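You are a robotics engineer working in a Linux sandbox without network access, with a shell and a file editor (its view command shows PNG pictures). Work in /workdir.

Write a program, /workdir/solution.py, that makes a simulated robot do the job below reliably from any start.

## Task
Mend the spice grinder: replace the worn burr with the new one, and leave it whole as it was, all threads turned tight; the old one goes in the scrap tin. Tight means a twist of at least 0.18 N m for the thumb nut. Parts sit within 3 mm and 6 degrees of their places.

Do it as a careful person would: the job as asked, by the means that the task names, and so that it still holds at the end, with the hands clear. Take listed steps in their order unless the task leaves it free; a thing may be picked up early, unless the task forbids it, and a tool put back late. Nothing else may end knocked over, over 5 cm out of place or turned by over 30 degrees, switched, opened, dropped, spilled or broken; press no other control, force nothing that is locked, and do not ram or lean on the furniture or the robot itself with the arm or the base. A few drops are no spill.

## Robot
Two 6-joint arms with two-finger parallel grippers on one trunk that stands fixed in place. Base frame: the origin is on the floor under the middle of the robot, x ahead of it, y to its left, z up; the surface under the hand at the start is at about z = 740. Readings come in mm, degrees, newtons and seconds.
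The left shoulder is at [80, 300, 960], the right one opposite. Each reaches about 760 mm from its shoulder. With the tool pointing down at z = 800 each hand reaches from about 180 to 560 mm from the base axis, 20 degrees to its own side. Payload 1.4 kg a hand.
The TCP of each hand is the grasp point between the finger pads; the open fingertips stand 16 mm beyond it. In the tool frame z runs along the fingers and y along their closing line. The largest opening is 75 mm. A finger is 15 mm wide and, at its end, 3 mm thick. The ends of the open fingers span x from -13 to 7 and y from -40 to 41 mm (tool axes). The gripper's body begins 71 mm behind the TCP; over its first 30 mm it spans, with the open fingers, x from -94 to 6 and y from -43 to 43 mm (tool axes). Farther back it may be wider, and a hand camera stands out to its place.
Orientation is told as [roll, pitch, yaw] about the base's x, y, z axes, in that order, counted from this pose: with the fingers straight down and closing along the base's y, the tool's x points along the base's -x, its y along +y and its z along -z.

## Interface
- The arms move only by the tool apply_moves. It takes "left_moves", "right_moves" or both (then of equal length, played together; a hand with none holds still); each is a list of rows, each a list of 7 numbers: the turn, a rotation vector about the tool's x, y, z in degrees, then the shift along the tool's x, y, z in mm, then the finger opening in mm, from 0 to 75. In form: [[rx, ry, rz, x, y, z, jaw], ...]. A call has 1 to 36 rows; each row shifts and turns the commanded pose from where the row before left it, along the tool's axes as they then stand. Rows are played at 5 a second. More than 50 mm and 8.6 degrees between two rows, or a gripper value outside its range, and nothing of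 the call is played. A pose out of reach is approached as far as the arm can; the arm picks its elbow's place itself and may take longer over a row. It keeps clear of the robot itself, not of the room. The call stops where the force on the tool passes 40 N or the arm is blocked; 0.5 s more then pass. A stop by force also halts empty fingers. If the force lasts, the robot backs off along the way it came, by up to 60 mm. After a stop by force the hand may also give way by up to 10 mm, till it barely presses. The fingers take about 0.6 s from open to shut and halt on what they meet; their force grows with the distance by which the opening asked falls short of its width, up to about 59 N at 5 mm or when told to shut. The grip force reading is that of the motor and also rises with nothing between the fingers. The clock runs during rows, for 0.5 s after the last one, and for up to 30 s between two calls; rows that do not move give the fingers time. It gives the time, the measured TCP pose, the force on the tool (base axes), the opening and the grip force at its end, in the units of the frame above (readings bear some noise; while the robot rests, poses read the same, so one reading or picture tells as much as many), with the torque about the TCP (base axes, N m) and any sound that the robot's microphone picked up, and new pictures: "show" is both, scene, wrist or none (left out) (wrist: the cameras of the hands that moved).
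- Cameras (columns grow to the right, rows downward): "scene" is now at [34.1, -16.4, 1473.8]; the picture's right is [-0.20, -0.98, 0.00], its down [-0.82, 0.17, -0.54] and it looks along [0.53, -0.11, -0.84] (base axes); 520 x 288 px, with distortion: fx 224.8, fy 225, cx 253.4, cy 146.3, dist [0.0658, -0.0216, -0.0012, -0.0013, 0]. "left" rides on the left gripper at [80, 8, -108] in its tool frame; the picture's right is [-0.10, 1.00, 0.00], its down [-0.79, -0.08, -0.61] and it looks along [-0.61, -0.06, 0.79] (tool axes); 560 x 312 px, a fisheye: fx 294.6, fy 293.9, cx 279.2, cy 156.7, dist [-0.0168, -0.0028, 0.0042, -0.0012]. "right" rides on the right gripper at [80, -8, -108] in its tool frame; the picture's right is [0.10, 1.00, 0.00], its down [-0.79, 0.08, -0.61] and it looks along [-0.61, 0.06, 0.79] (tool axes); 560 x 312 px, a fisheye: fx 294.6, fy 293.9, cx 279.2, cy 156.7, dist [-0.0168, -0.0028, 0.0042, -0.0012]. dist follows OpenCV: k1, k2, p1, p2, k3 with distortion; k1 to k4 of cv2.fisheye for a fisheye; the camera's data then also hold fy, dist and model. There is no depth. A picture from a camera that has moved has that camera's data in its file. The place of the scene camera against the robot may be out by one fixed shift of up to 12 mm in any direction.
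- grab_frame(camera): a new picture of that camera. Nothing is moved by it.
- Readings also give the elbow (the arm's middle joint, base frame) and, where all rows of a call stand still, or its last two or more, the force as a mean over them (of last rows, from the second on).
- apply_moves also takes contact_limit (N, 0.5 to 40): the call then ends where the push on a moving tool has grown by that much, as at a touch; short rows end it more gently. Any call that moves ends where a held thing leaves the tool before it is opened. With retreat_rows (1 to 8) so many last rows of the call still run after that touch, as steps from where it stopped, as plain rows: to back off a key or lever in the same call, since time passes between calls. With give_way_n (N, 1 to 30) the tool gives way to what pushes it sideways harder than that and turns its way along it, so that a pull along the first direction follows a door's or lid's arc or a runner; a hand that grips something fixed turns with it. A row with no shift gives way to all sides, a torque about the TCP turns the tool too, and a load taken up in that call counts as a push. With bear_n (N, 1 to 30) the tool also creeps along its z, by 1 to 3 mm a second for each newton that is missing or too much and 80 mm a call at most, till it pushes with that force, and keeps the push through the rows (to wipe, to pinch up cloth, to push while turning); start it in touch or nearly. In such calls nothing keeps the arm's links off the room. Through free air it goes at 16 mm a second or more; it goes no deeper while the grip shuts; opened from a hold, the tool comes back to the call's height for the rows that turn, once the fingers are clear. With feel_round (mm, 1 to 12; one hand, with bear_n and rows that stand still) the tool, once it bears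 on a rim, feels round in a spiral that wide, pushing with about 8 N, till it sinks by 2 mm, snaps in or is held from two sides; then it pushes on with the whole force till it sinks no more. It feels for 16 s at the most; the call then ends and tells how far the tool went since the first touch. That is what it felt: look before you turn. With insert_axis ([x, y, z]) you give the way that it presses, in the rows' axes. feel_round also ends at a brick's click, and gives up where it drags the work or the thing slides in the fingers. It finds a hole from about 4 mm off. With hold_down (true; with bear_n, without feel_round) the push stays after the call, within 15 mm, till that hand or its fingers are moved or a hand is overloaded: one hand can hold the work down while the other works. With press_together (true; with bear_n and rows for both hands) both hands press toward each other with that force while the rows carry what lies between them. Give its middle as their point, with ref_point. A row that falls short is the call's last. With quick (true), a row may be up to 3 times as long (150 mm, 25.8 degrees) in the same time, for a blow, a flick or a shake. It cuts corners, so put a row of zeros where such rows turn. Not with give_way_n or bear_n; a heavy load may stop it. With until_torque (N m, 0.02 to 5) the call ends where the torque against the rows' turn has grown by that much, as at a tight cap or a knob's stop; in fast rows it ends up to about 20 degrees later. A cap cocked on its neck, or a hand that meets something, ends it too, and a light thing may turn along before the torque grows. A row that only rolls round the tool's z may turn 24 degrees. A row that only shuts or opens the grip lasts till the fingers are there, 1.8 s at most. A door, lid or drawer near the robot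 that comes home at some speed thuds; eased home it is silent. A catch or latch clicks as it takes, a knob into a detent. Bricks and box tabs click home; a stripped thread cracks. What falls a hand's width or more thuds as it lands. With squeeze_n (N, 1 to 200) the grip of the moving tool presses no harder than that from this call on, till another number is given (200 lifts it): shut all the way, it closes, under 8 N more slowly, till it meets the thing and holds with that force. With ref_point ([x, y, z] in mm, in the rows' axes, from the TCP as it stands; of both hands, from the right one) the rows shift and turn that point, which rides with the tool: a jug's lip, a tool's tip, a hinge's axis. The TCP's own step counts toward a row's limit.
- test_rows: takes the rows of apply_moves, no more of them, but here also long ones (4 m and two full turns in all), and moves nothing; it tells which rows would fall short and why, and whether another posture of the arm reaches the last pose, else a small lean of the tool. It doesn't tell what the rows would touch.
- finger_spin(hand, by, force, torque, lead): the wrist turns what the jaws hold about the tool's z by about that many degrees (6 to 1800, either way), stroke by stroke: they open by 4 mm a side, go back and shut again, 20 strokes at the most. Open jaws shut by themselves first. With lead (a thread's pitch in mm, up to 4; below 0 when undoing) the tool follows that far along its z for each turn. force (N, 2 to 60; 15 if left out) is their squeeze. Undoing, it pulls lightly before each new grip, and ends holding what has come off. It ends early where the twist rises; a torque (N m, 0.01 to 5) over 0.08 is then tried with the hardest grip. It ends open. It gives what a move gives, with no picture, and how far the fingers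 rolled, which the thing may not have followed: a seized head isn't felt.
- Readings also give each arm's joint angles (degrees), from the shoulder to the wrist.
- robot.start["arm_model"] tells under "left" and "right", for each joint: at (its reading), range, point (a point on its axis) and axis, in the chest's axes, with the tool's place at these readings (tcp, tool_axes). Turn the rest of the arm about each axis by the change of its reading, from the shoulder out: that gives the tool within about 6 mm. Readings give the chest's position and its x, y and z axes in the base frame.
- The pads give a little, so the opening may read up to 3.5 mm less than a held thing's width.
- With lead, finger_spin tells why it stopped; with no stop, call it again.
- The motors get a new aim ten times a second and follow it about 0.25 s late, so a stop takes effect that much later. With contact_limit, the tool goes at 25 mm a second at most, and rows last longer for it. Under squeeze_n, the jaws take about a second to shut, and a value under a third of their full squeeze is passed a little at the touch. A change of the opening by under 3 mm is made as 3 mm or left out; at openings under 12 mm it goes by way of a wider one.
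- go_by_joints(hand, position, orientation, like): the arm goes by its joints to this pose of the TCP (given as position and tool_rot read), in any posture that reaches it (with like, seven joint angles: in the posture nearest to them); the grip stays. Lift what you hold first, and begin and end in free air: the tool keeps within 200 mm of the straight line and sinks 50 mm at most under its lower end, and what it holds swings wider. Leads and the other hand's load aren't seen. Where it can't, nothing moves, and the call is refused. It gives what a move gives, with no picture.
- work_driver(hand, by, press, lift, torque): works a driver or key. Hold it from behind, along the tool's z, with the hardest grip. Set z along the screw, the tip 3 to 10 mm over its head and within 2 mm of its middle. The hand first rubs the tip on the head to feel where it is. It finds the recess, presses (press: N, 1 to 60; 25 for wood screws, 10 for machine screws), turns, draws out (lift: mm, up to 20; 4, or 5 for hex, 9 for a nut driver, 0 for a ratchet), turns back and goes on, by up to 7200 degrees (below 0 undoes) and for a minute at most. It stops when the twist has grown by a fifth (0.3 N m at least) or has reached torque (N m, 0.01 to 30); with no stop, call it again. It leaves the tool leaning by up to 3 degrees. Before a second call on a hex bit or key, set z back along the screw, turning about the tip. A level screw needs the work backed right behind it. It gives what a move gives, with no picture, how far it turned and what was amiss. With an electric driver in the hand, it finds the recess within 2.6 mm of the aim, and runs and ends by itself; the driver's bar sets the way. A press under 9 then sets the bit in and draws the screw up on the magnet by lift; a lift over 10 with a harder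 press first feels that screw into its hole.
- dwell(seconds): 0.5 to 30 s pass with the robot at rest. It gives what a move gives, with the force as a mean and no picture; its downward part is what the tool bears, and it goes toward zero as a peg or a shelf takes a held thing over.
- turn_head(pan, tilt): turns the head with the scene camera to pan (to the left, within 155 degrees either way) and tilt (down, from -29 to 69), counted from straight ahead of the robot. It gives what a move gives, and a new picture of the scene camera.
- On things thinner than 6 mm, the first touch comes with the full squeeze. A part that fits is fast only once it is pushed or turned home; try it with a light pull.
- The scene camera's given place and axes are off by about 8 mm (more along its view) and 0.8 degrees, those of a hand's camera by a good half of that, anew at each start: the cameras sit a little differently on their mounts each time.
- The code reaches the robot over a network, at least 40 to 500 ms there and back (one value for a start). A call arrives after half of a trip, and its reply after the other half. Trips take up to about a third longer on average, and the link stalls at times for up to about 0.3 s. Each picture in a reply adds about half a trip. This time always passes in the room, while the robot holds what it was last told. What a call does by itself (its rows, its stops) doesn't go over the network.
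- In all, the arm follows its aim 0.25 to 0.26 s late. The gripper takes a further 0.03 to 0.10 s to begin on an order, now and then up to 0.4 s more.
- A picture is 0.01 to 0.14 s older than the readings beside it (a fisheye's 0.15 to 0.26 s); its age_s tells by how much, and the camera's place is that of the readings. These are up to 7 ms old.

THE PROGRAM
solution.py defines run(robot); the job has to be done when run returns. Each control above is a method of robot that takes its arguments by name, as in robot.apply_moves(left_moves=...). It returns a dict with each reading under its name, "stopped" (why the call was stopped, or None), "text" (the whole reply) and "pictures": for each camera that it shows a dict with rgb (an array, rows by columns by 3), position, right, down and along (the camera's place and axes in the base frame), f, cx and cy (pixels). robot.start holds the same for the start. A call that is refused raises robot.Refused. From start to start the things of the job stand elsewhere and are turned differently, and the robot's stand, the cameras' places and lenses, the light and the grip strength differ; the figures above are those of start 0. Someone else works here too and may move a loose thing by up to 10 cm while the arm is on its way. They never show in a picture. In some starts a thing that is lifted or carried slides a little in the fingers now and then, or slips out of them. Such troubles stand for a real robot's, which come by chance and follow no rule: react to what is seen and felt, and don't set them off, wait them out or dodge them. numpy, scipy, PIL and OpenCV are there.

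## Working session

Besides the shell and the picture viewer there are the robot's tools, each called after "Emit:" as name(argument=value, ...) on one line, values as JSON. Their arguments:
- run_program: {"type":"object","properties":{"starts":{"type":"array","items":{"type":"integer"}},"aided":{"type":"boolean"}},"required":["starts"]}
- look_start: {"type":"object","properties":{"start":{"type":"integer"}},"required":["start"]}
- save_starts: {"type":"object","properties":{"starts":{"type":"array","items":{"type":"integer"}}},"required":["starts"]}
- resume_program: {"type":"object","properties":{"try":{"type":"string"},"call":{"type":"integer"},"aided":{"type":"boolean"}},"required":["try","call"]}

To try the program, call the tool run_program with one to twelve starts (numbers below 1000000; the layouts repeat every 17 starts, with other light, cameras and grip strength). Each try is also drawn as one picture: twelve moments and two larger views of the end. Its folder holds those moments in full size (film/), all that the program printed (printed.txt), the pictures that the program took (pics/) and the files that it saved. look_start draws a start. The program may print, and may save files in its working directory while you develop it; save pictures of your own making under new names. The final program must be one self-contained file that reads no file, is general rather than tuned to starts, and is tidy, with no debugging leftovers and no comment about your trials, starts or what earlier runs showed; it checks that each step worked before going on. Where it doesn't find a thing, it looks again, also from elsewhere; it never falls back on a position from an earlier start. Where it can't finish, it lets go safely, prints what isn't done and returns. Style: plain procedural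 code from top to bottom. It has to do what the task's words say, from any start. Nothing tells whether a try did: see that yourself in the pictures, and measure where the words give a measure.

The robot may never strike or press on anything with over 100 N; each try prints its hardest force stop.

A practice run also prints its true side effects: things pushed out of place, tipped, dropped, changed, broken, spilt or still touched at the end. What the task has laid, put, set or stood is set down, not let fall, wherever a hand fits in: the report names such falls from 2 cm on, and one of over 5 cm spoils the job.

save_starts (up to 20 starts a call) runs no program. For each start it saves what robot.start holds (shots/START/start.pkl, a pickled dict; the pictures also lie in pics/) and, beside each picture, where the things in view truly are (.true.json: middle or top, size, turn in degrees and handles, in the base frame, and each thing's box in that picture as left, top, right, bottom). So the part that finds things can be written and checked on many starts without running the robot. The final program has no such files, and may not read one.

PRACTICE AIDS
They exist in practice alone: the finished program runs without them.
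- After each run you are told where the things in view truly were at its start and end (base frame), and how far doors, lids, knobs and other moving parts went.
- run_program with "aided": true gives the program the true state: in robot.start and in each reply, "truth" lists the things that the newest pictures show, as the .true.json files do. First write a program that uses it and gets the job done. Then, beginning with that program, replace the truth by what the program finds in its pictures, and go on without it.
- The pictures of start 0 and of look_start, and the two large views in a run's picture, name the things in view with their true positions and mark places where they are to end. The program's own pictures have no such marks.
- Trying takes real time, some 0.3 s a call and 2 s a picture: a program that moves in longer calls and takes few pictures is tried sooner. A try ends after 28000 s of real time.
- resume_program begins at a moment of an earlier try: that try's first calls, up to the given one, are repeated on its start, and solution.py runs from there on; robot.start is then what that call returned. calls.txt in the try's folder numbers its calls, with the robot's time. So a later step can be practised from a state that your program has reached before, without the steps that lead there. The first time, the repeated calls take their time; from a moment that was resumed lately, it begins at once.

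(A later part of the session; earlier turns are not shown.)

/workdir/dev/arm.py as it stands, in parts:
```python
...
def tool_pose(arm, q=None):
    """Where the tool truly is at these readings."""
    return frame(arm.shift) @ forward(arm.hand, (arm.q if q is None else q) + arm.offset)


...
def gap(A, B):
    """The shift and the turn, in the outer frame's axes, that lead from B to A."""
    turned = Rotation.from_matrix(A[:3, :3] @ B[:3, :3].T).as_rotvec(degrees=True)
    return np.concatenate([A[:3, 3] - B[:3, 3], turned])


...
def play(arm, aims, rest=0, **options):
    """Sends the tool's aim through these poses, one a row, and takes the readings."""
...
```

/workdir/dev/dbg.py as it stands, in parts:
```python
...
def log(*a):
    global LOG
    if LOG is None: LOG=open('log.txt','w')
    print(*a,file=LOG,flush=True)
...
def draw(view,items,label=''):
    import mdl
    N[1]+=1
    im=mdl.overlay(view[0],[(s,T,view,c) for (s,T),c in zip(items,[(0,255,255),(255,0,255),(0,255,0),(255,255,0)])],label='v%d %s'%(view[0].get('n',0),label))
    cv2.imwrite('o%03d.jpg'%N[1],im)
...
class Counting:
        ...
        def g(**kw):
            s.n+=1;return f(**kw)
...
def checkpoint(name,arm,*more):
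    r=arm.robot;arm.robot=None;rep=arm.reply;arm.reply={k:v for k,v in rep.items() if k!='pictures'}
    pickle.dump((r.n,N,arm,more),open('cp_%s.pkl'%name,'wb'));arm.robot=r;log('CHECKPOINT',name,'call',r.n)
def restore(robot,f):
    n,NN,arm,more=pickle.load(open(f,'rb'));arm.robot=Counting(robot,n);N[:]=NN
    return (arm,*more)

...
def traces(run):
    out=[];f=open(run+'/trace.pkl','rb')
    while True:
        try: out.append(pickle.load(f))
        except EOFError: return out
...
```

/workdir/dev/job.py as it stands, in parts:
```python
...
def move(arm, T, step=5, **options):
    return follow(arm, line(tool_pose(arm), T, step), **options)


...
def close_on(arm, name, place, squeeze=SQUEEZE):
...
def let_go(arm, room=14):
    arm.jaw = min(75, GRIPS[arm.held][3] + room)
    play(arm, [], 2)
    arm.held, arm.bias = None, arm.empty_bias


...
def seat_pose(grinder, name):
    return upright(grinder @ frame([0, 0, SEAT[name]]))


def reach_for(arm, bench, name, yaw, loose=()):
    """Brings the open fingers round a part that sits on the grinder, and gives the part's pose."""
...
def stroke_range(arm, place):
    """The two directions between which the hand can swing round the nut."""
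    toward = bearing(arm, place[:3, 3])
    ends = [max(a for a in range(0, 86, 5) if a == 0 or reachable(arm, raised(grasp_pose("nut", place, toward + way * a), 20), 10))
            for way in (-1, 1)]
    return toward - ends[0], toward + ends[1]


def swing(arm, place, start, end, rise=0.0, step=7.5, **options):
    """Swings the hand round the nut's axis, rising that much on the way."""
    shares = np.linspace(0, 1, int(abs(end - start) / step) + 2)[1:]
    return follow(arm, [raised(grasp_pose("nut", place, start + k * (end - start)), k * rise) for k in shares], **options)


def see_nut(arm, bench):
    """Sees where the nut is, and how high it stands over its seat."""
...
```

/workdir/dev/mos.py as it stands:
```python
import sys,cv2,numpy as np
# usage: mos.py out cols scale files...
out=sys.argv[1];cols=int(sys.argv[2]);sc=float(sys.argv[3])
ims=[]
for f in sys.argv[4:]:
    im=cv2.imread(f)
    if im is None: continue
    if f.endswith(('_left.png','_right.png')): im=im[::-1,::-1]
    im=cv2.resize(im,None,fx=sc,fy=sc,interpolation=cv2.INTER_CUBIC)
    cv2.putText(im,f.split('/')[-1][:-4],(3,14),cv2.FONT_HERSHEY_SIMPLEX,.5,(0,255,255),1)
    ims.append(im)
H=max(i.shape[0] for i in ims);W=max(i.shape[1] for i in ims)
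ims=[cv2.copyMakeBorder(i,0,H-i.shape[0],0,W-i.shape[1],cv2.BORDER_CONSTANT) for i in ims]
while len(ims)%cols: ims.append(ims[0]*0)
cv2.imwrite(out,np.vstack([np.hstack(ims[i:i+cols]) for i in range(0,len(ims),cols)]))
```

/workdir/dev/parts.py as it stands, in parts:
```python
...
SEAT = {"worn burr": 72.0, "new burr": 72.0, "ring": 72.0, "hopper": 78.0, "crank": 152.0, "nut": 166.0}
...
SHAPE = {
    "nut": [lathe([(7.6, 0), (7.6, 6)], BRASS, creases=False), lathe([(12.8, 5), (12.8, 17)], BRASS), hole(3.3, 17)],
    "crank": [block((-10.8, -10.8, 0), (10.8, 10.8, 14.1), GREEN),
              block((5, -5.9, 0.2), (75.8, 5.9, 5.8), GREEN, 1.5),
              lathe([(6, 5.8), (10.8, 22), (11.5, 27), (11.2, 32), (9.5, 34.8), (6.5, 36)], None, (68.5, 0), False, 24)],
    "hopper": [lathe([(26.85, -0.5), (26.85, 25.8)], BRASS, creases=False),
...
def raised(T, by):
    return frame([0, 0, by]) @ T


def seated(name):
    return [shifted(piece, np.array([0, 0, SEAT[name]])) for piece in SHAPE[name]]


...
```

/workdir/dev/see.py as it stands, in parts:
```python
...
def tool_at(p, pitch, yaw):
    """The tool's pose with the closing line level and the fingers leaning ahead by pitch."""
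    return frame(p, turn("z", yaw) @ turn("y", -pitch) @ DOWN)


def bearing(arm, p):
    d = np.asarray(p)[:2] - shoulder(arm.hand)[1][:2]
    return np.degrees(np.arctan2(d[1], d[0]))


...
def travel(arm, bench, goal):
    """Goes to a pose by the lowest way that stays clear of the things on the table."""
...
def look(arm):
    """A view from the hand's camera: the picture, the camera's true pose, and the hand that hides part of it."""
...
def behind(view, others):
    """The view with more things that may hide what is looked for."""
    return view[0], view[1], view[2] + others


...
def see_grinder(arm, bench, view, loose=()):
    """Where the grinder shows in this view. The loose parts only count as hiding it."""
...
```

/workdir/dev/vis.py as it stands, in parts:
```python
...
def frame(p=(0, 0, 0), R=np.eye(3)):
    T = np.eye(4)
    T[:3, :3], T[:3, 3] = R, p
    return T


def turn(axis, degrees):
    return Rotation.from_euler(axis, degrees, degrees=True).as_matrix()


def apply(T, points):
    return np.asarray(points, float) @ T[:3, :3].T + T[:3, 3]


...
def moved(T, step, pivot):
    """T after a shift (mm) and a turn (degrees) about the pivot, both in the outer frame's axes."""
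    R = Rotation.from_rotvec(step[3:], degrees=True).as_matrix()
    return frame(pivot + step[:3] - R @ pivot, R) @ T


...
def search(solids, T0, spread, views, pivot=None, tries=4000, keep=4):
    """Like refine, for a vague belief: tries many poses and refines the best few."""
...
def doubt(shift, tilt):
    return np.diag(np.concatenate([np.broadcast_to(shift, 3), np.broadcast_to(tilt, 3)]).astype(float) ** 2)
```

View /tmp/a.png

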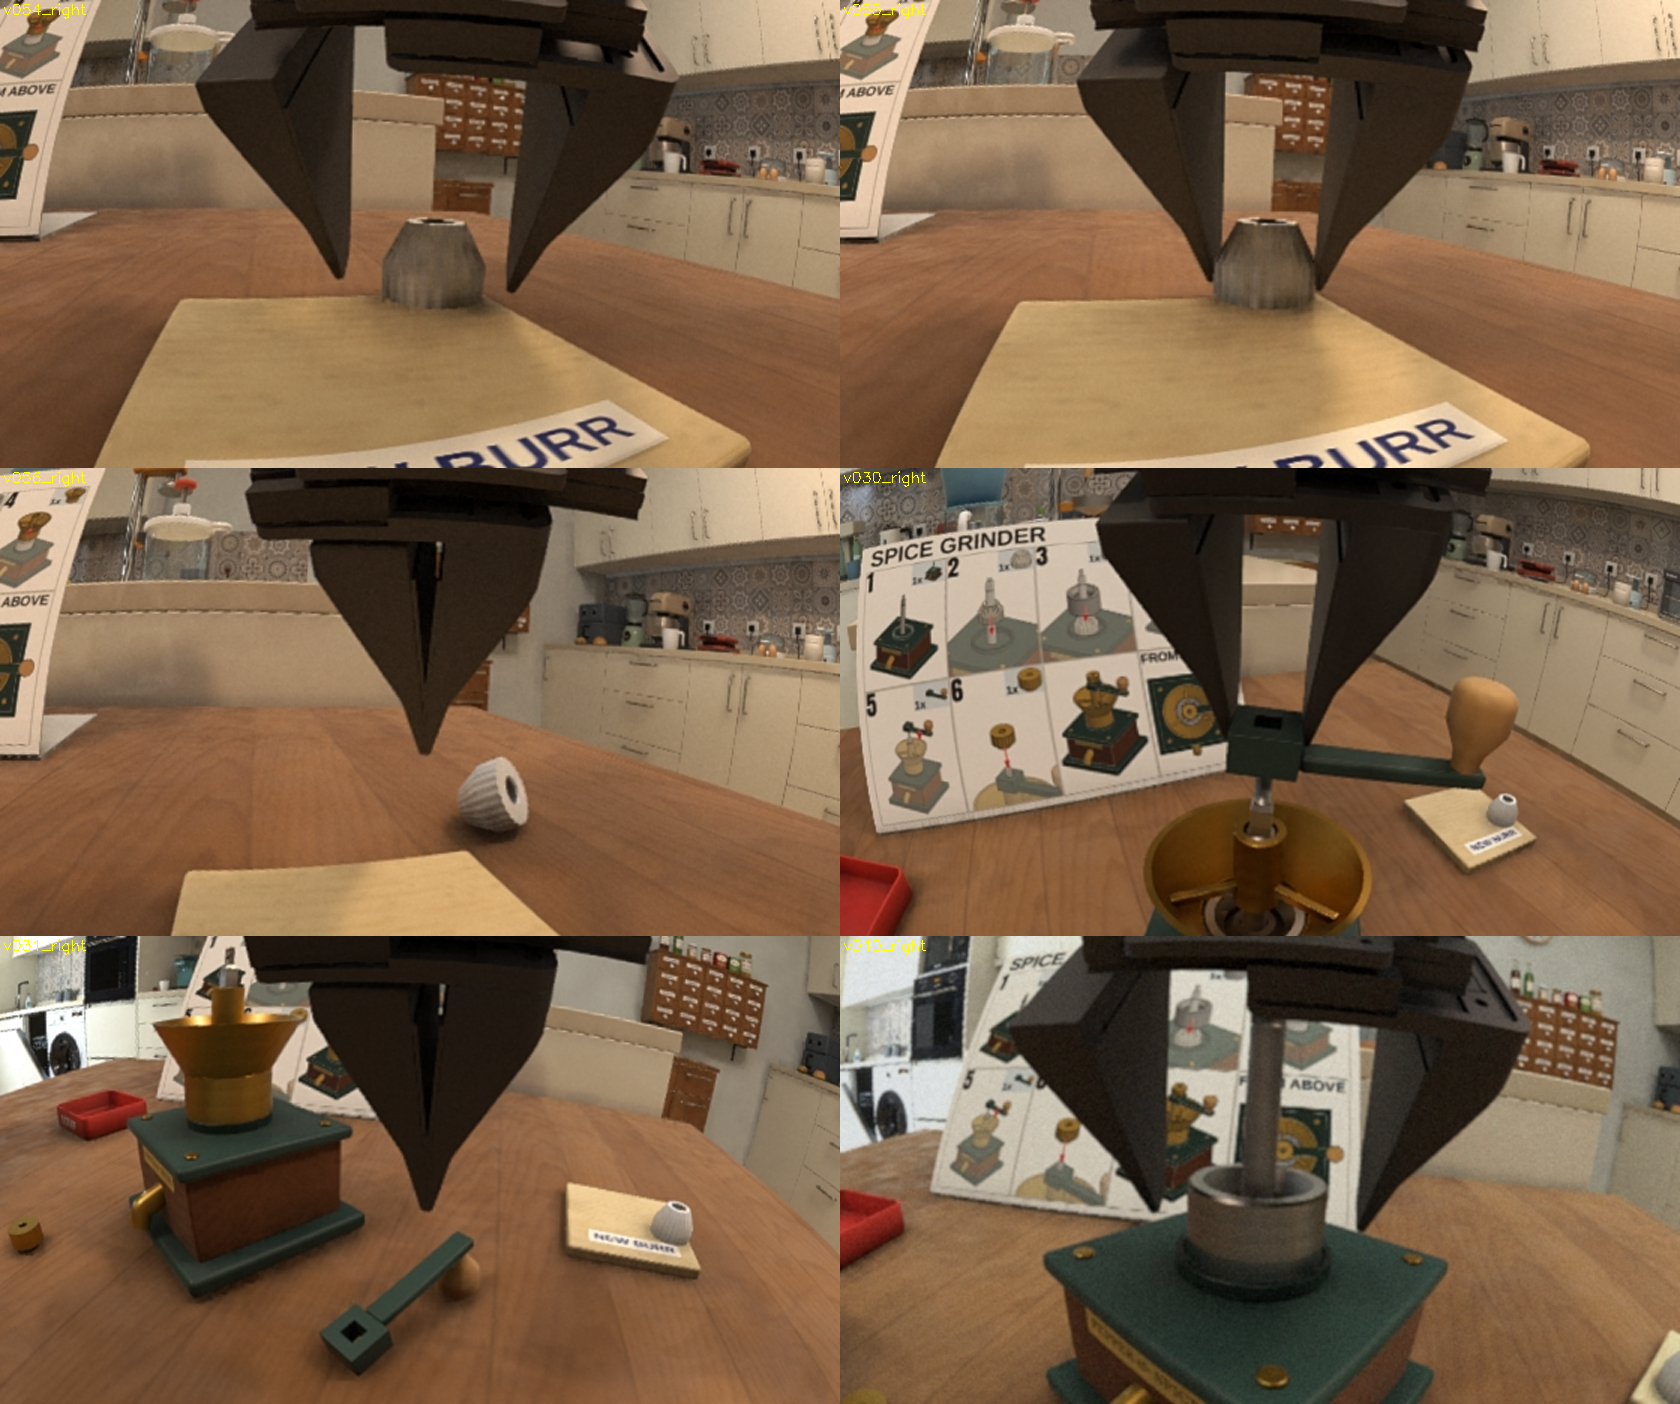

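```bash
cd /workdir/runs
python ../dev/mos.py /tmp/a.png 3 1.15 013_start{0,2,4,5,8,9,10,14}/scene2.png 013_start0/scene1.png; grep -n '===== unscrew' 013_start*/log.txt | cut -c1-80
```

```text
013_start0/log.txt:22:===== unscrew t 52.3 view 14 bias [ 0.02 -0.09  0.03 -0.43
013_start10/log.txt:22:===== unscrew t 61.0 view 14 bias [ 0.43  0.   -0.11  0.0
013_start14/log.txt:26:===== unscrew t 63.0 view 16 bias [ 0.19  0.11 -0.24 -0.1
013_start2/log.txt:26:===== unscrew t 62.3 view 16 bias [ 0.02  0.09 -0.59  0.23
013_start4/log.txt:28:===== unscrew t 65.1 view 17 bias [ 0.45 -0.17  0.16 -0.16
013_start5/log.txt:26:===== unscrew t 57.5 view 16 bias [ 0.05 -0.26  0.08  0.01
013_start8/log.txt:26:===== unscrew t 64.7 view 16 bias [ 0.12 -0.17 -0.04 -0.06
013_start9/log.txt:28:===== unscrew t 59.8 view 17 bias [ 0.17 -0.03  0.37  0.16
```

View /tmp/a.png

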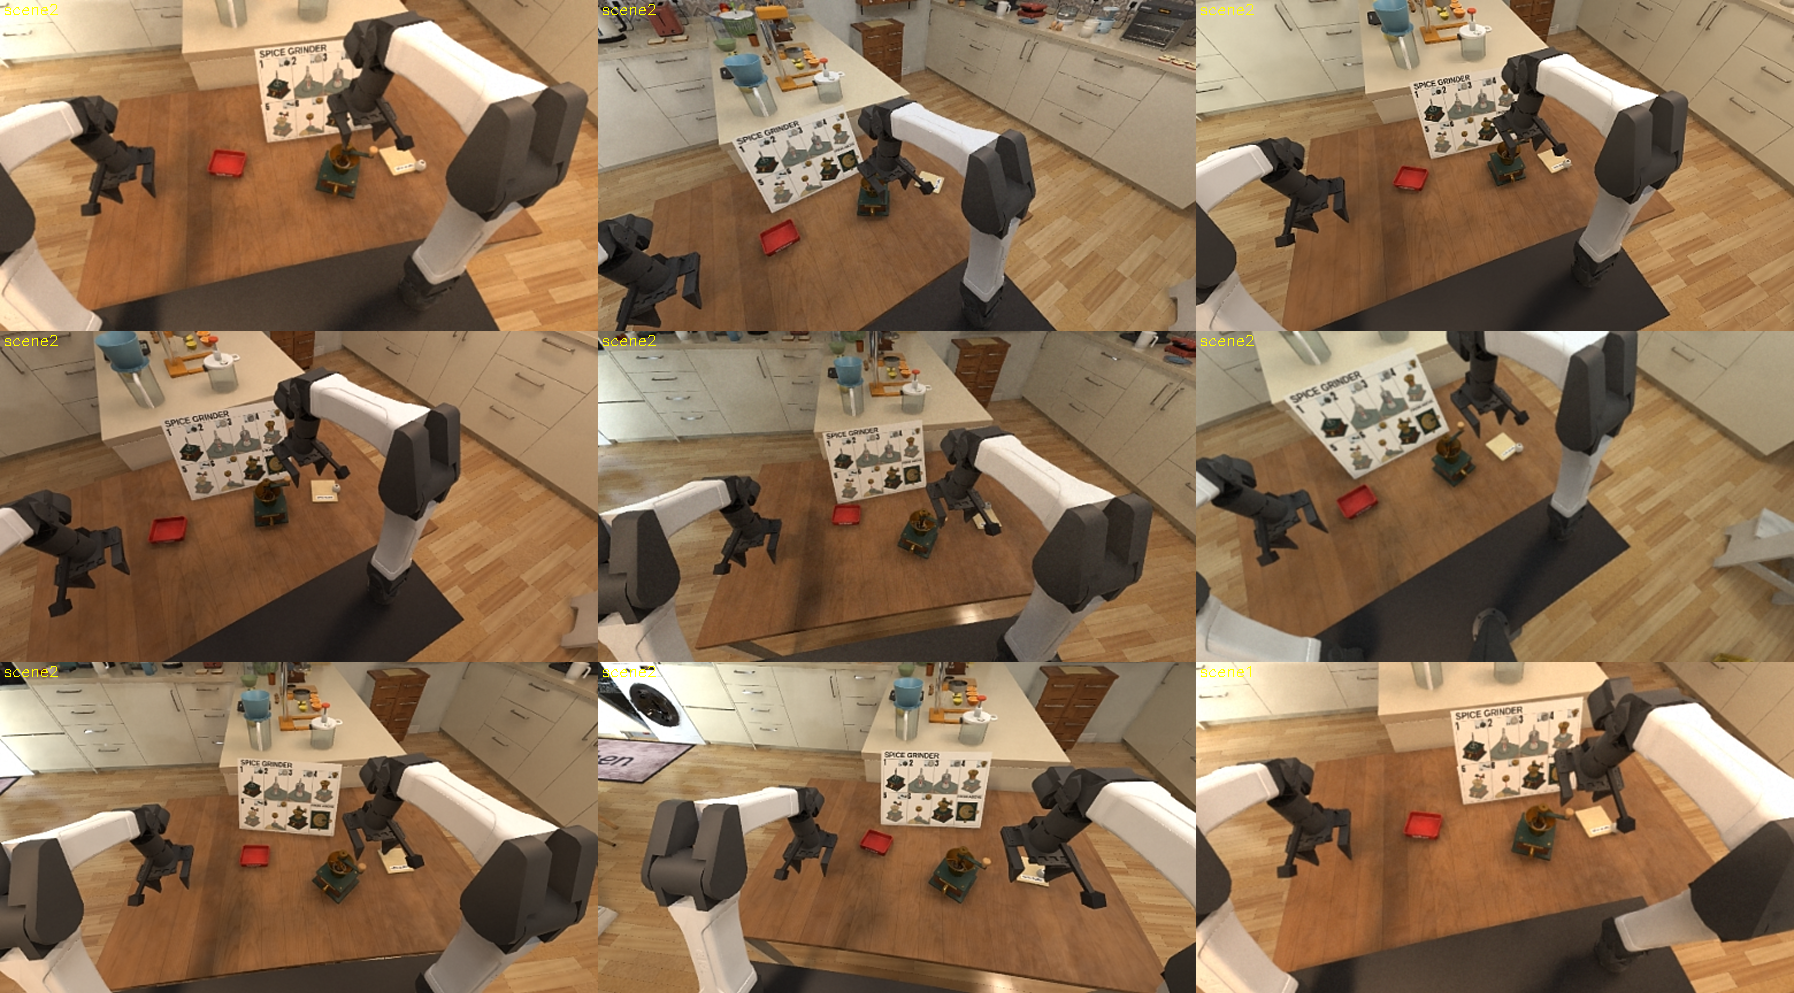

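```bash
cd /workdir/runs; python ../dev/mos.py /tmp/a.png 3 1.1 013_start0/v01{0,1,2,3,4}_right.png 013_start2/v01{2,4,6}_right.png 013_start9/v01{3,5,7}_right.png 013_start5/v012_right.png
```

```text
(no output)
```

View /tmp/a.png

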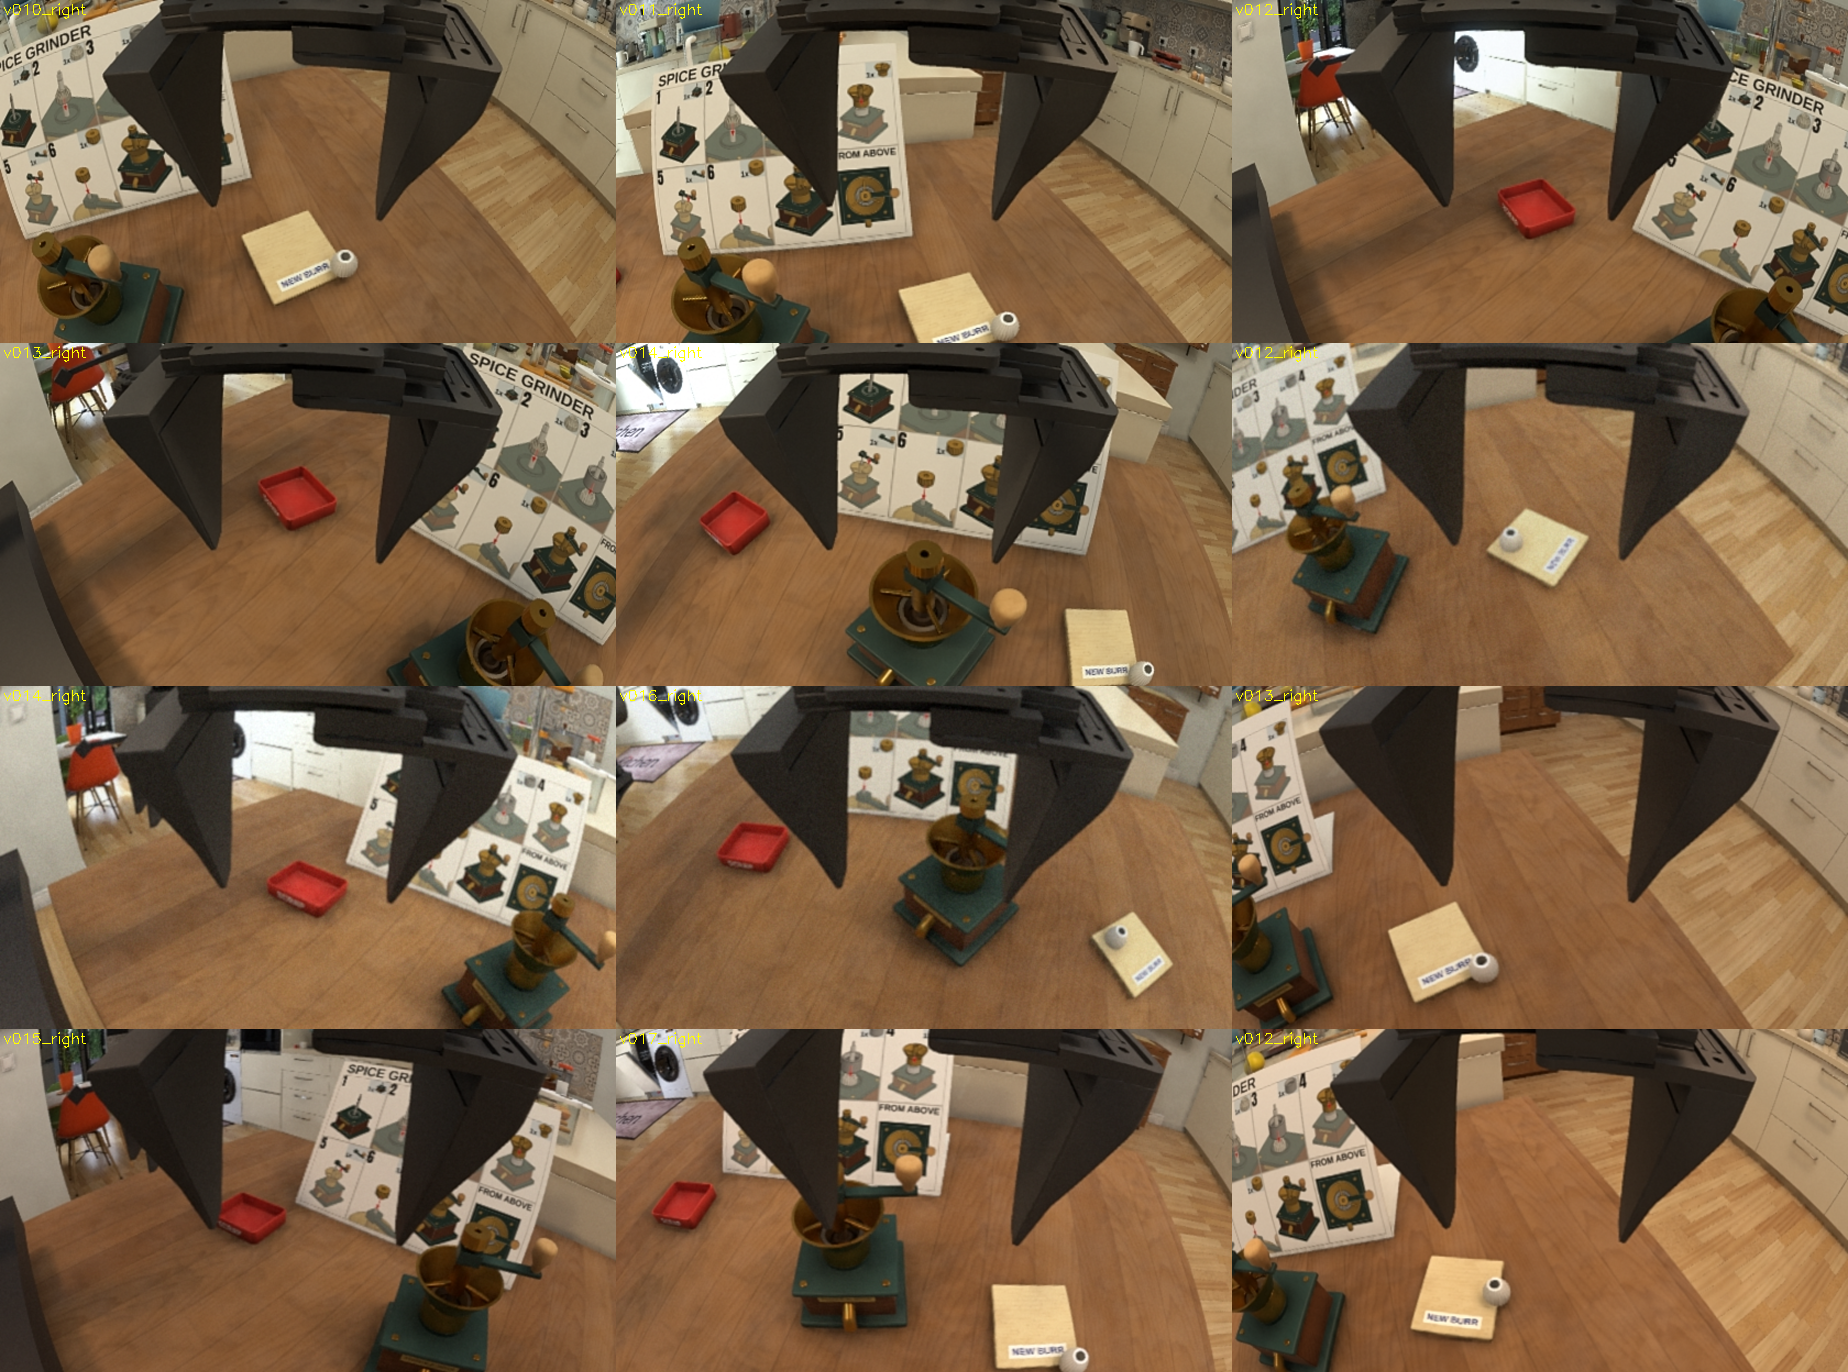

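```bash
cd /workdir/runs; python - <<E
import sys;sys.path.insert(0,'/workdir/dev')
import dbg,numpy as np
T=dbg.traces('013_start4')
i1=[i for i,t in enumerate(T) if t['t']<735][-1]
for i in range(i1-30,i1+1):
    t,p=T[i],T[i-1]
    print('%.1f'%t['t'],len(t['rows']),'dc',t['qc']-p['qc'],'dq',t['q']-p['q'],'lag',t['qc']-t['q'])
print(T[i1]['q'])
T=dbg.traces('013_start2')
for t in T[-10:]: print(t['t'],t['w'],t['gf'],t['F'],t['qc']-t['q'])
E
```

```text
691.0 8 dc [-0.   -5.69 -2.82  8.    0.   -0.  ] dq [ 0.01 -5.5  -1.49  7.08  0.05  0.1 ] lag [ 0.31 -1.73 -0.69  0.29  0.54  0.1 ]
696.1 20 dc [-27.79  -5.89 -27.84  35.1    2.53   4.99] dq [-27.39  -7.15 -29.87  36.67   2.12   4.68] lag [-0.09 -0.47  1.34 -1.29  0.95  0.41]
698.2 5 dc [-0.16 -2.26  2.86 -3.07 -1.31 -1.56] dq [-0.06 -0.19  2.37 -2.69 -0.43 -0.86] lag [-0.19 -2.54  1.83 -1.67  0.07 -0.29]
699.5 3 dc [-0.13 -0.4   0.61 -0.37  1.46  1.59] dq [-0.09  0.01  0.09 -0.09  0.36  0.79] lag [-0.24 -2.95  2.35 -1.94  1.17  0.51]
700.7 3 dc [-0.02 -0.55  0.52 -0.27  0.13  0.  ] dq [-0.04 -0.69  1.03 -0.54  0.05  0.04] lag [-0.22 -2.81  1.83 -1.67  1.25  0.48]
701.9 3 dc [-0.    1.84 -1.99  1.49 -1.16 -1.48] dq [-0.03  0.11 -0.55  0.17 -0.15 -0.82] lag [-0.19 -1.08  0.39 -0.36  0.23 -0.19]
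703.2 3 dc [-0.    0.2   0.    0.13 -0.11  0.  ] dq [0. 0. 0. 0. 0. 0.] lag [-0.19 -0.88  0.39 -0.22  0.12 -0.19]
704.4 3 dc [-0.    0.35 -0.    0.28 -0.26 -0.  ] dq [-0.02  0.04 -0.02  0.46 -0.21 -0.07] lag [-0.17 -0.57  0.4  -0.39  0.08 -0.11]
705.6 3 dc [ 0.6   0.14  1.53 -1.59  1.4   1.66] dq [ 0.18  0.06  0.45 -0.63  0.21  0.84] lag [ 0.25 -0.49  1.48 -1.35  1.27  0.7 ]
706.9 3 dc [-0.7   0.08 -1.88  1.5   0.09 -1.43] dq [-0.29  0.18 -0.79  0.44  0.07 -0.61] lag [-0.16 -0.6   0.39 -0.29  1.29 -0.12]
708.6 3 dc [ 0.86 -1.77  1.9   0.    0.61  1.79] dq [ 0.28 -0.11  0.62 -0.07  0.75  1.04] lag [ 0.42 -2.26  1.67 -0.22  1.14  0.63]
709.9 3 dc [-0.   -0.1  -1.68  0.07 -1.25 -1.49] dq [-0.02  0.04 -0.11  0.06 -0.31 -0.53] lag [ 0.44 -2.39  0.1  -0.21  0.2  -0.33]
711.1 3 dc [-0.   -0.29 -0.08  0.    0.    0.  ] dq [ 0.08 -0.06 -0.2   0.06  0.06  0.06] lag [ 0.36 -2.62  0.22 -0.28  0.14 -0.39]
712.3 3 dc [-0.61 -0.08  1.59 -1.28  1.21  1.22] dq [-0.3   0.04 -0.01 -0.01  0.2   0.17] lag [ 0.05 -2.74  1.83 -1.54  1.15  0.67]
713.6 3 dc [ 0.82 -0.27  0.28 -0.19 -1.2  -1.19] dq [ 0.42 -0.19  0.28 -0.11 -0.24 -0.07] lag [ 0.45 -2.81  1.82 -1.62  0.19 -0.45]
714.8 3 dc [-0.72  1.63 -1.64  1.3   1.25 -0.  ] dq [-0.22  0.11 -0.21  0.03  0.2  -0.2 ] lag [-0.05 -1.3   0.4  -0.36  1.24 -0.25]
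716.0 3 dc [ 0.62 -1.59  1.53  0.04 -1.16  1.32] dq [ 0.22 -0.17  0.12  0.01 -0.18  0.36] lag [ 0.35 -2.72  1.81 -0.33  0.26  0.71]
717.8 3 dc [ 0.18 -0.   -0.    0.04 -0.    0.2 ] dq [ 0.03 -0.02  0.06 -0.04  0.02  0.2 ] lag [ 0.5  -2.69  1.76 -0.25  0.25  0.71]
719.0 3 dc [ 0.15 -0.    0.    0.18 -0.    0.  ] dq [ 0.2  -0.    0.12  0.09  0.08  0.18] lag [ 0.46 -2.69  1.64 -0.16  0.17  0.53]
720.2 3 dc [ 0.14  1.71 -1.88  0.26  1.54 -1.16] dq [ 0.01  0.13 -0.7   0.6   0.25 -0.25] lag [ 0.59 -1.12  0.45 -0.5   1.46 -0.38]
721.5 3 dc [ 0.27  0.2  -0.    0.    0.09  0.  ] dq [ 0.31 -0.05  0.06 -0.06  0.41  0.  ] lag [ 0.56 -0.87  0.4  -0.44  1.14 -0.38]
722.7 3 dc [-0.73  0.23  1.72 -1.51 -1.33  1.33] dq [-0.31  0.03  0.52 -0.6  -0.35  0.08] lag [ 0.13 -0.68  1.59 -1.35  0.16  0.87]
724.0 3 dc [ 0.69  0.04 -1.76  1.54  1.23  0.13] dq [ 0.27 -0.03 -0.14  0.07  0.15  0.4 ] lag [ 0.55 -0.61 -0.03  0.13  1.24  0.61]
725.2 3 dc [-0.    0.22 -0.15  0.26  0.37  0.  ] dq [ 0.03  0.13 -0.35  0.44  0.09  0.04] lag [ 0.52 -0.52  0.17 -0.05  1.51  0.56]
727.1 3 dc [-0.8  -1.58  1.73 -1.5  -1.14 -1.48] dq [-0.28 -0.02  0.07 -0.12  0.06 -0.59] lag [ 0.   -2.07  1.82 -1.42  0.31 -0.33]
728.3 3 dc [-0.   -0.    0.18 -0.16 -0.42  0.  ] dq [ 0.04 -0.06  0.35 -0.3  -0.03 -0.05] lag [-0.03 -2.02  1.65 -1.29 -0.08 -0.27]
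729.5 3 dc [-0.   -0.05  0.   -0.06 -0.19  0.  ] dq [-0.07  0.04 -0.13  0.13 -0.55 -0.06] lag [ 0.04 -2.1   1.78 -1.48  0.27 -0.22]
730.7 3 dc [-0.07 -0.    0.   -0.19  0.    0.  ] dq [-0.03 -0.02  0.05 -0.03 -0.06 -0.11] lag [-0.01 -2.08  1.73 -1.64  0.34 -0.11]
732.0 3 dc [ 0.67  1.59 -1.57  1.27  1.64  1.57] dq [ 0.28  0.04 -0.32  0.12  0.51  0.48] lag [ 0.38 -0.53  0.48 -0.49  1.46  0.98]
733.2 3 dc [-0.    0.13 -0.    0.18  0.45  0.03] dq [-0.04  0.04 -0.11  0.1   0.33  0.22] lag [ 0.42 -0.44  0.58 -0.41  1.59  0.79]
734.4 3 dc [-0.    0.15 -0.    0.2   0.07  0.  ] dq [-0.06 -0.    0.03 -0.02  0.02  0.03] lag [ 0.49 -0.29  0.56 -0.19  1.63  0.76]
[ 4.44 16.17 97.56 35.68 92.3   7.26]
413.4 66.8 0.0 [0.46, -0.75, 2.38] [ 0.18  0.72  0.88 -0.56  0.52 -0.07]
415.4 66.8 0.1 [0.12, -1.14, 2.03] [-0.01  0.7   0.73 -0.55 -0.58 -0.23]
416.6 66.8 0.0 [-3.9, -0.14, 0.97] [-0.48  0.74 -1.    0.77  0.24 -1.03]
417.8 66.8 0.1 [-4.98, -0.81, 0.71] [-0.2   0.89 -1.3   1.04 -1.08 -0.26]
419.0 66.8 0.1 [-5.67, 0.05, 0.48] [-0.66  0.87 -1.31  1.2  -0.63 -1.1 ]
420.2 66.8 0.0 [-4.72, -0.22, 0.36] [-0.7   0.88 -1.28  1.4  -0.63 -1.11]
421.4 66.8 0.1 [-3.54, 0.79, 1.08] [-0.81  1.05 -1.24  1.73 -0.56 -0.9 ]
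422.6 66.8 0.3 [-6.21, 0.57, 1.39] [-0.82  0.94 -1.15  1.26 -0.77 -0.95]
423.8 66.8 0.0 [2.78, -0.25, -0.33] [-0.35 -1.15  0.6  -0.72  0.6   0.1 ]
425.2 52.8 33.5 [4.15, 0.13, -0.04] [-0.44 -1.1   0.28 -0.08 -0.29 -0.34]
```

```bash
cd /workdir/dev; cat use.sh; mkdir -p old; cp vis.py arm.py parts.py see.py job.py dbg.py old/; cat > x7.py <<'E'
from job import *
def st(arm,tag):
    r=arm.reply
    log('%.1f'%r['t'],tag,'w',arm.width,r['right_finger_force'],'F',r.get('right_mean force'),'Tz',r['right_ft_torque'][2],[l for l in r['text'].split('\n') if 'heard' in l],' | '.join('%s %s y%s t%s'%(x['name'][-5:],x['centre'],x['yaw'],x['tilt']) for x in arm.robot.grab_frame(camera='right')['truth'] if 'centre' in x and x['name'][-4:] in('base','rank',' nut')))
def see_crank(arm,bench):
    view=look(arm);g=see_grinder(arm,bench,view,("crank",))
    seat=g@frame([0,0,SEAT["crank"]])
    T,share,_=search(SHAPE["crank"],seat,doubt(0.7,[1,1,5]),[behind(view,[(seated("nut"),g)])],tries=1000)
    dbg.draw(view,[(SHAPE["crank"],T)],"crank %.2f"%share)
    log('crank',share,gap(T,seat));return T,seat
def run(robot):
    arm,bench=dbg.restore(robot,'/workdir/runs/013_start0/cp_low.pkl')
    last, first = stroke_range(arm, seat_pose(bench.grinder, "nut"))
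    place,height=see_nut(arm,bench)
    st(arm,'begin')
    for stroke in range(3):
        close_on(arm, "nut", place, 24)
        marks=np.arange(first, last + 20, -50 if stroke<2 else -15)
        for a,b in zip(marks,marks[1:]):
            swing(arm, place, a, b, 0, 5, rest=2, free=False)
            st(arm, "tighten %d %d" % (stroke, b - first))
        let_go(arm)
        swing(arm, place, b, first, rest=4)
    move(arm, raised(tool_pose(arm), 40), 8)
    st(arm,'tight')
    dbg.checkpoint('tight',arm,bench)
    knob=np.array([68.5,0,0])
    seat=seat_pose(bench.grinder,"crank")
    yaw=bearing(arm,apply(seat,knob))
    hold=lambda T:tool_at(apply(T,knob)+turn("z",yaw)@[-5,0,36],30,yaw)
    arm.jaw=50
    travel(arm,bench,raised(hold(seat),25))
    T,seat=see_crank(arm,bench)
    move(arm,raised(hold(T),5))
    T,seat=see_crank(arm,bench)
    move(arm,hold(T))
    arm.jaw=0;play(arm,[],1,squeeze_n=15)
    st(arm,'knob')
    goal=tool_pose(arm)
    for k in range(4):
        T,seat=see_crank(arm,bench)
        err=gap(T,seat)[5]
        if abs(err)<0.7: break
        goal=moved(tool_pose(arm),np.array([0,0,0,0,0,-err]),seat[:3,3])
        move(arm,goal,2,free=False)
        st(arm,'turned')
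    arm.jaw=45;play(arm,[],2)
    move(arm, raised(tool_pose(arm), 40), 8)
    T,seat=see_crank(arm,bench)
    st(arm,'left')
    place=reach_for(arm,bench,"nut",first,("crank",))
    close_on(arm, "nut", place, 24)
    marks=np.arange(first, first-70, -8)
    for a,b in zip(marks,marks[1:]):
        swing(arm, place, a, b, 0, 4, rest=2, free=False)
        st(arm, "again %d" % (b - first))
    let_go(arm)
    move(arm, raised(tool_pose(arm), 40), 8)
    st(arm,'end')
E
./use.sh x7; cat ../solution.py; grep -E 'undo [012] ' ../runs/013_start*/log.txt | cut -c1-170 | head -12
```

```text
#!/bin/bash
printf 'import sys\nsys.path.insert(0,"/workdir/dev")\nfrom %s import run\n' $1 > /workdir/solution.py
import sys
sys.path.insert(0,"/workdir/dev")
from x7 import run
../runs/013_start0/log.txt:77.2 undo 0 w 24.6 31.7 F None T [-0.1, 0.25, -0.05]  base [418, -255, 828] y-116 t0 | nut [424, -258, 915] y38 t0
../runs/013_start0/log.txt:93.7 undo 1 w 24.9 34.3 F None T [-0.1, 0.12, -0.12]  base [418, -255, 828] y-116 t0 | nut [424, -258, 915] y-166 t0
../runs/013_start0/log.txt:107.0 undo 2 w 24.9 34.1 F None T [-0.1, 0.21, -0.07]  base [418, -255, 828] y-116 t0 | nut [424, -258, 916] y-12 t0
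../runs/013_start10/log.txt:89.8 undo 0 w 24.8 30.1 F None T [-0.17, 0.18, -0.11]  base [434, -206, 828] y-142 t0 | nut [438, -210, 915] y24 t0
../runs/013_start10/log.txt:115.6 undo 1 w 25.1 30.7 F None T [-0.18, 0.27, -0.07]  base [434, -206, 828] y-142 t0 | nut [438, -210, 915] y-166 t0
../runs/013_start10/log.txt:131.2 undo 2 w 25.1 30.1 F None T [-0.09, 0.09, -0.07]  base [434, -206, 828] y-142 t0 | nut [438, -210, 916] y2 t0
../runs/013_start14/log.txt:83.7 undo 0 w 24.4 30.7 F None T [-0.19, 0.18, -0.1]  base [494, -136, 828] y-121 t0 | nut [499, -139, 915] y22 t0
../runs/013_start14/log.txt:100.1 undo 1 w 24.6 34.0 F None T [-0.14, 0.13, -0.05]  base [494, -136, 828] y-121 t0 | nut [499, -139, 915] y171 t0
../runs/013_start14/log.txt:114.4 undo 2 w 24.6 33.9 F None T [-0.15, 0.17, -0.1]  base [494, -136, 828] y-121 t0 | nut [499, -139, 916] y-39 t0
../runs/013_start2/log.txt:77.9 undo 0 w 24.8 31.0 F None T [-0.08, 0.19, -0.11]  base [537, -260, 828] y-121 t0 | nut [542, -263, 915] y19 t0
../runs/013_start2/log.txt:97.9 undo 1 w 24.8 29.4 F None T [-0.1, 0.26, -0.08]  base [537, -260, 828] y-121 t0 | nut [542, -263, 915] y149 t0
../runs/013_start2/log.txt:110.6 undo 2 w 24.8 30.6 F None T [-0.11, 0.23, -0.07]  base [537, -260, 828] y-121 t0 | nut [542, -263, 916] y-70 t0
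```

Emit:
resume_program(try="013_start0", call=528, aided=true)

```text
start 0: the program ran to its end; ended at 1018 s after 87 calls; force stops 0; side effects: none; picture: runs/014_start0/film.png
truly, at the start (base frame, mm): spice grinder base middle [418.0, -255.0, 828.0], turned -116.0 degrees; new burr middle [411.0, -535.0, 762.0], turned -35.0 degrees; grinding ring middle [424.0, -258.0, 827.0], turned -116.0 degrees; brass hopper middle [424.0, -258.0, 855.0], turned -116.0 degrees; grinder crank middle [408.0, -289.0, 910.0], turned -116.0 degrees; thumb nut middle [424.0, -258.0, 914.0], turned -116.0 degrees; worn burr middle [424.0, -258.0, 824.0], turned -116.0 degrees; scrap tin top [545.0, 88.0, 744.0], turned -108.0 degrees; spares board middle [454.0, -485.0, 745.0], turned -86.0 degrees; scrap tin middle [545.0, 88.0, 754.0], turned -108.0 degrees; spice grinder leaflet middle [708.0, -267.0, 873.0], turned -91.0 degrees
truly, at the end (base frame, mm): spice grinder base middle [418.0, -255.0, 828.0], turned -116.0 degrees; new burr middle [423.0, -259.0, 824.0], turned 6.0 degrees; grinding ring middle [424.0, -258.0, 827.0], turned -117.0 degrees; brass hopper middle [424.0, -258.0, 855.0], turned -116.0 degrees; grinder crank middle [407.0, -288.0, 910.0], turned -119.0 degrees; thumb nut middle [424.0, -258.0, 914.0], turned 4.0 degrees; worn burr middle [547.0, 81.0, 756.0], turned -85.0 degrees; scrap tin top [545.0, 88.0, 744.0], turned -108.0 degrees; scrap tin middle [545.0, 88.0, 754.0], turned -108.0 degrees; spice grinder leaflet middle [708.0, -267.0, 873.0], turned -91.0 degrees; spares board middle [454.0, -485.0, 745.0], turned -86.0 degrees
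```

```bash
cd /workdir/runs/014_start0; grep -v -E '^\s+(travel|settle|grinder|grip|nut|part|lift|hover)' log.txt | sed -E 's/ base \[[^]]*\]/ b/' | cut -c1-200; cat printed.txt | tail
```

```text
902.8 begin w 39.2 0.0 F [-5.93, 1.17, -1.32] Tz -0.07 []  b y-116.0 t0 | crank [408.0, -289.0, 909.0] y-117.0 t3 | b nut [424.0, -258.0, 915.0] y-12.0 t0
908.4 tighten 0 -50 w 25.2 21.4 F [3.48, -0.41, 1.74] Tz 0.09 []  b y-116.0 t0 | crank [408.0, -289.0, 909.0] y-117.0 t2 | b nut [424.0, -258.0, 915.0] y-61.0 t0
911.8 tighten 0 -100 w 25.2 21.7 F [-4.66, -2.39, -0.01] Tz 0.09 []  b y-116.0 t0 | crank [408.0, -289.0, 909.0] y-117.0 t2 | b nut [424.0, -258.0, 915.0] y-112.0 t0
922.0 tighten 1 -50 w 24.6 22.9 F [4.11, -1.22, 0.63] Tz 0.12 []  b y-116.0 t0 | crank [408.0, -289.0, 909.0] y-117.0 t1 | b nut [424.0, -258.0, 915.0] y-162.0 t0
925.5 tighten 1 -100 w 24.6 23.1 F [-4.79, -2.26, -0.03] Tz 0.09 []  b y-116.0 t0 | crank [408.0, -289.0, 910.0] y-117.0 t1 | b nut [424.0, -258.0, 915.0] y148.0 t0
934.6 tighten 2 -15 w 25.2 22.5 F [4.27, -1.3, 1.24] Tz 0.12 []  b y-116.0 t0 | crank [408.0, -289.0, 910.0] y-117.0 t1 | b nut [424.0, -258.0, 915.0] y133.0 t0
936.7 tighten 2 -30 w 24.9 22.4 F [4.52, -1.07, 1.32] Tz 0.1 []  b y-116.0 t0 | crank [408.0, -289.0, 910.0] y-117.0 t1 | b nut [424.0, -258.0, 915.0] y118.0 t0
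938.7 tighten 2 -45 w 24.9 22.4 F [4.74, -1.07, 1.43] Tz 0.08 []  b y-116.0 t0 | crank [408.0, -289.0, 910.0] y-117.0 t1 | b nut [424.0, -258.0, 915.0] y103.0 t0
940.7 tighten 2 -60 w 24.9 22.0 F [4.43, -0.39, 1.26] Tz 0.09 []  b y-116.0 t0 | crank [408.0, -289.0, 910.0] y-117.0 t0 | b nut [424.0, -258.0, 915.0] y89.0 t0
942.7 tighten 2 -75 w 24.9 22.0 F [3.74, 0.0, 1.5] Tz 0.13 []  b y-116.0 t0 | crank [408.0, -289.0, 910.0] y-117.0 t0 | b nut [424.0, -258.0, 915.0] y74.0 t0
944.6 tighten 2 -90 w 24.9 22.5 F [-5.12, -1.98, 0.11] Tz 0.04 []  b y-116.0 t0 | crank [408.0, -289.0, 910.0] y-117.0 t0 | b nut [424.0, -258.0, 915.0] y59.0 t0
946.7 tighten 2 -105 w 25.2 22.4 F [-5.45, -2.41, -0.13] Tz 0.16 []  b y-116.0 t0 | crank [408.0, -289.0, 910.0] y-117.0 t0 | b nut [424.0, -258.0, 914.0] y45.0 t0
948.7 tighten 2 -120 w 24.9 21.2 F [-5.34, -2.76, 0.09] Tz 0.23 []  b y-116.0 t0 | crank [408.0, -288.0, 910.0] y-117.0 t0 | b nut [424.0, -258.0, 914.0] y37.0 t0
957.3 tight w 38.9 0.1 F [-0.25, 0.73, -2.8] Tz -0.03 []  b y-116.0 t0 | crank [408.0, -288.0, 910.0] y-117.0 t0 | b nut [424.0, -258.0, 914.0] y37.0 t0
CHECKPOINT tight call 565
crank 0.9334547268846348 [ 0.04  0.02  0.11 -0.02  0.13 -0.91]
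crank 0.9112398553725674 [ 0.05  0.05  0.07  0.03  0.14 -1.1 ]
970.1 knob w 22.1 9.5 F [0.24, -0.83, 2.08] Tz 0.05 []  b y-116.0 t0 | crank [408.0, -288.0, 910.0] y-117.0 t0 | b nut [424.0, -258.0, 914.0] y37.0 t0
crank 0.8999544880941384 [ 0.06  0.02  0.06  0.01  0.1  -1.03]
972.2 turned w 22.1 9.4 F [-4.58, 1.18, -1.04] Tz -0.18 []  b y-116.0 t0 | crank [408.0, -288.0, 910.0] y-117.0 t0 | b nut [424.0, -258.0, 914.0] y37.0 t0
crank 0.9152951195398603 [ 0.05  0.01  0.07  0.04  0.05 -0.9 ]
974.3 turned w 22.1 9.3 F [-5.23, 1.57, -1.61] Tz -0.15 []  b y-116.0 t0 | crank [408.0, -289.0, 910.0] y-117.0 t0 | b nut [424.0, -258.0, 914.0] y37.0 t0
crank 0.8974401066502418 [ 0.06  0.01  0.03  0.11  0.04 -0.56]
crank 0.9196832351632908 [ 0.08 -0.05  0.14  0.07  0.04 -0.53]
978.7 left w 45.1 0.1 F [-0.36, 1.07, -3.09] Tz -0.08 []  b y-116.0 t0 | crank [409.0, -289.0, 910.0] y-117.0 t0 | b nut [424.0, -258.0, 914.0] y37.0 t0
1001.0 again -8 w 24.6 22.3 F [6.07, -1.17, 1.35] Tz 0.2 []  b y-116.0 t0 | crank [408.0, -289.0, 910.0] y-117.0 t0 | b nut [424.0, -258.0, 914.0] y31.0 t0
1002.8 again -16 w 24.6 22.8 F [4.67, -1.31, 0.95] Tz 0.27 []  b y-116.0 t0 | crank [408.0, -288.0, 910.0] y-117.0 t0 | b nut [424.0, -258.0, 914.0] y24.0 t0
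1004.6 again -24 w 24.9 22.5 F [5.09, -1.69, 0.63] Tz 0.33 []  b y-116.0 t0 | crank [408.0, -288.0, 910.0] y-118.0 t0 | b nut [424.0, -258.0, 914.0] y16.0 t0
1006.4 again -32 w 24.9 22.6 F [5.57, -1.54, 0.99] Tz 0.37 []  b y-116.0 t0 | crank [408.0, -288.0, 910.0] y-118.0 t0 | b nut [424.0, -258.0, 914.0] y9.0 t0
1008.2 again -40 w 24.9 23.3 F [5.31, -1.48, 1.12] Tz 0.42 []  b y-116.0 t0 | crank [408.0, -288.0, 910.0] y-119.0 t0 | b nut [424.0, -258.0, 914.0] y5.0 t0
1010.1 again -48 w 25.2 24.2 F [5.71, -1.17, 0.65] Tz 0.27 []  b y-116.0 t0 | crank [407.0, -288.0, 910.0] y-119.0 t0 | b nut [424.0, -258.0, 914.0] y4.0 t0
1011.9 again -56 w 24.9 23.1 F [4.14, -0.93, 0.93] Tz 0.28 []  b y-116.0 t0 | crank [407.0, -288.0, 910.0] y-119.0 t0 | b nut [424.0, -258.0, 914.0] y4.0 t0
1013.7 again -64 w 24.6 21.9 F [5.95, -0.74, 0.66] Tz 0.31 []  b y-116.0 t0 | crank [407.0, -288.0, 910.0] y-119.0 t0 | b nut [424.0, -258.0, 914.0] y4.0 t0
1017.5 end w 38.6 0.0 F [-0.53, -0.64, -3.09] Tz 0.03 []  b y-116.0 t0 | crank [407.0, -288.0, 910.0] y-119.0 t0 | b nut [424.0, -258.0, 914.0] y4.0 t0
```

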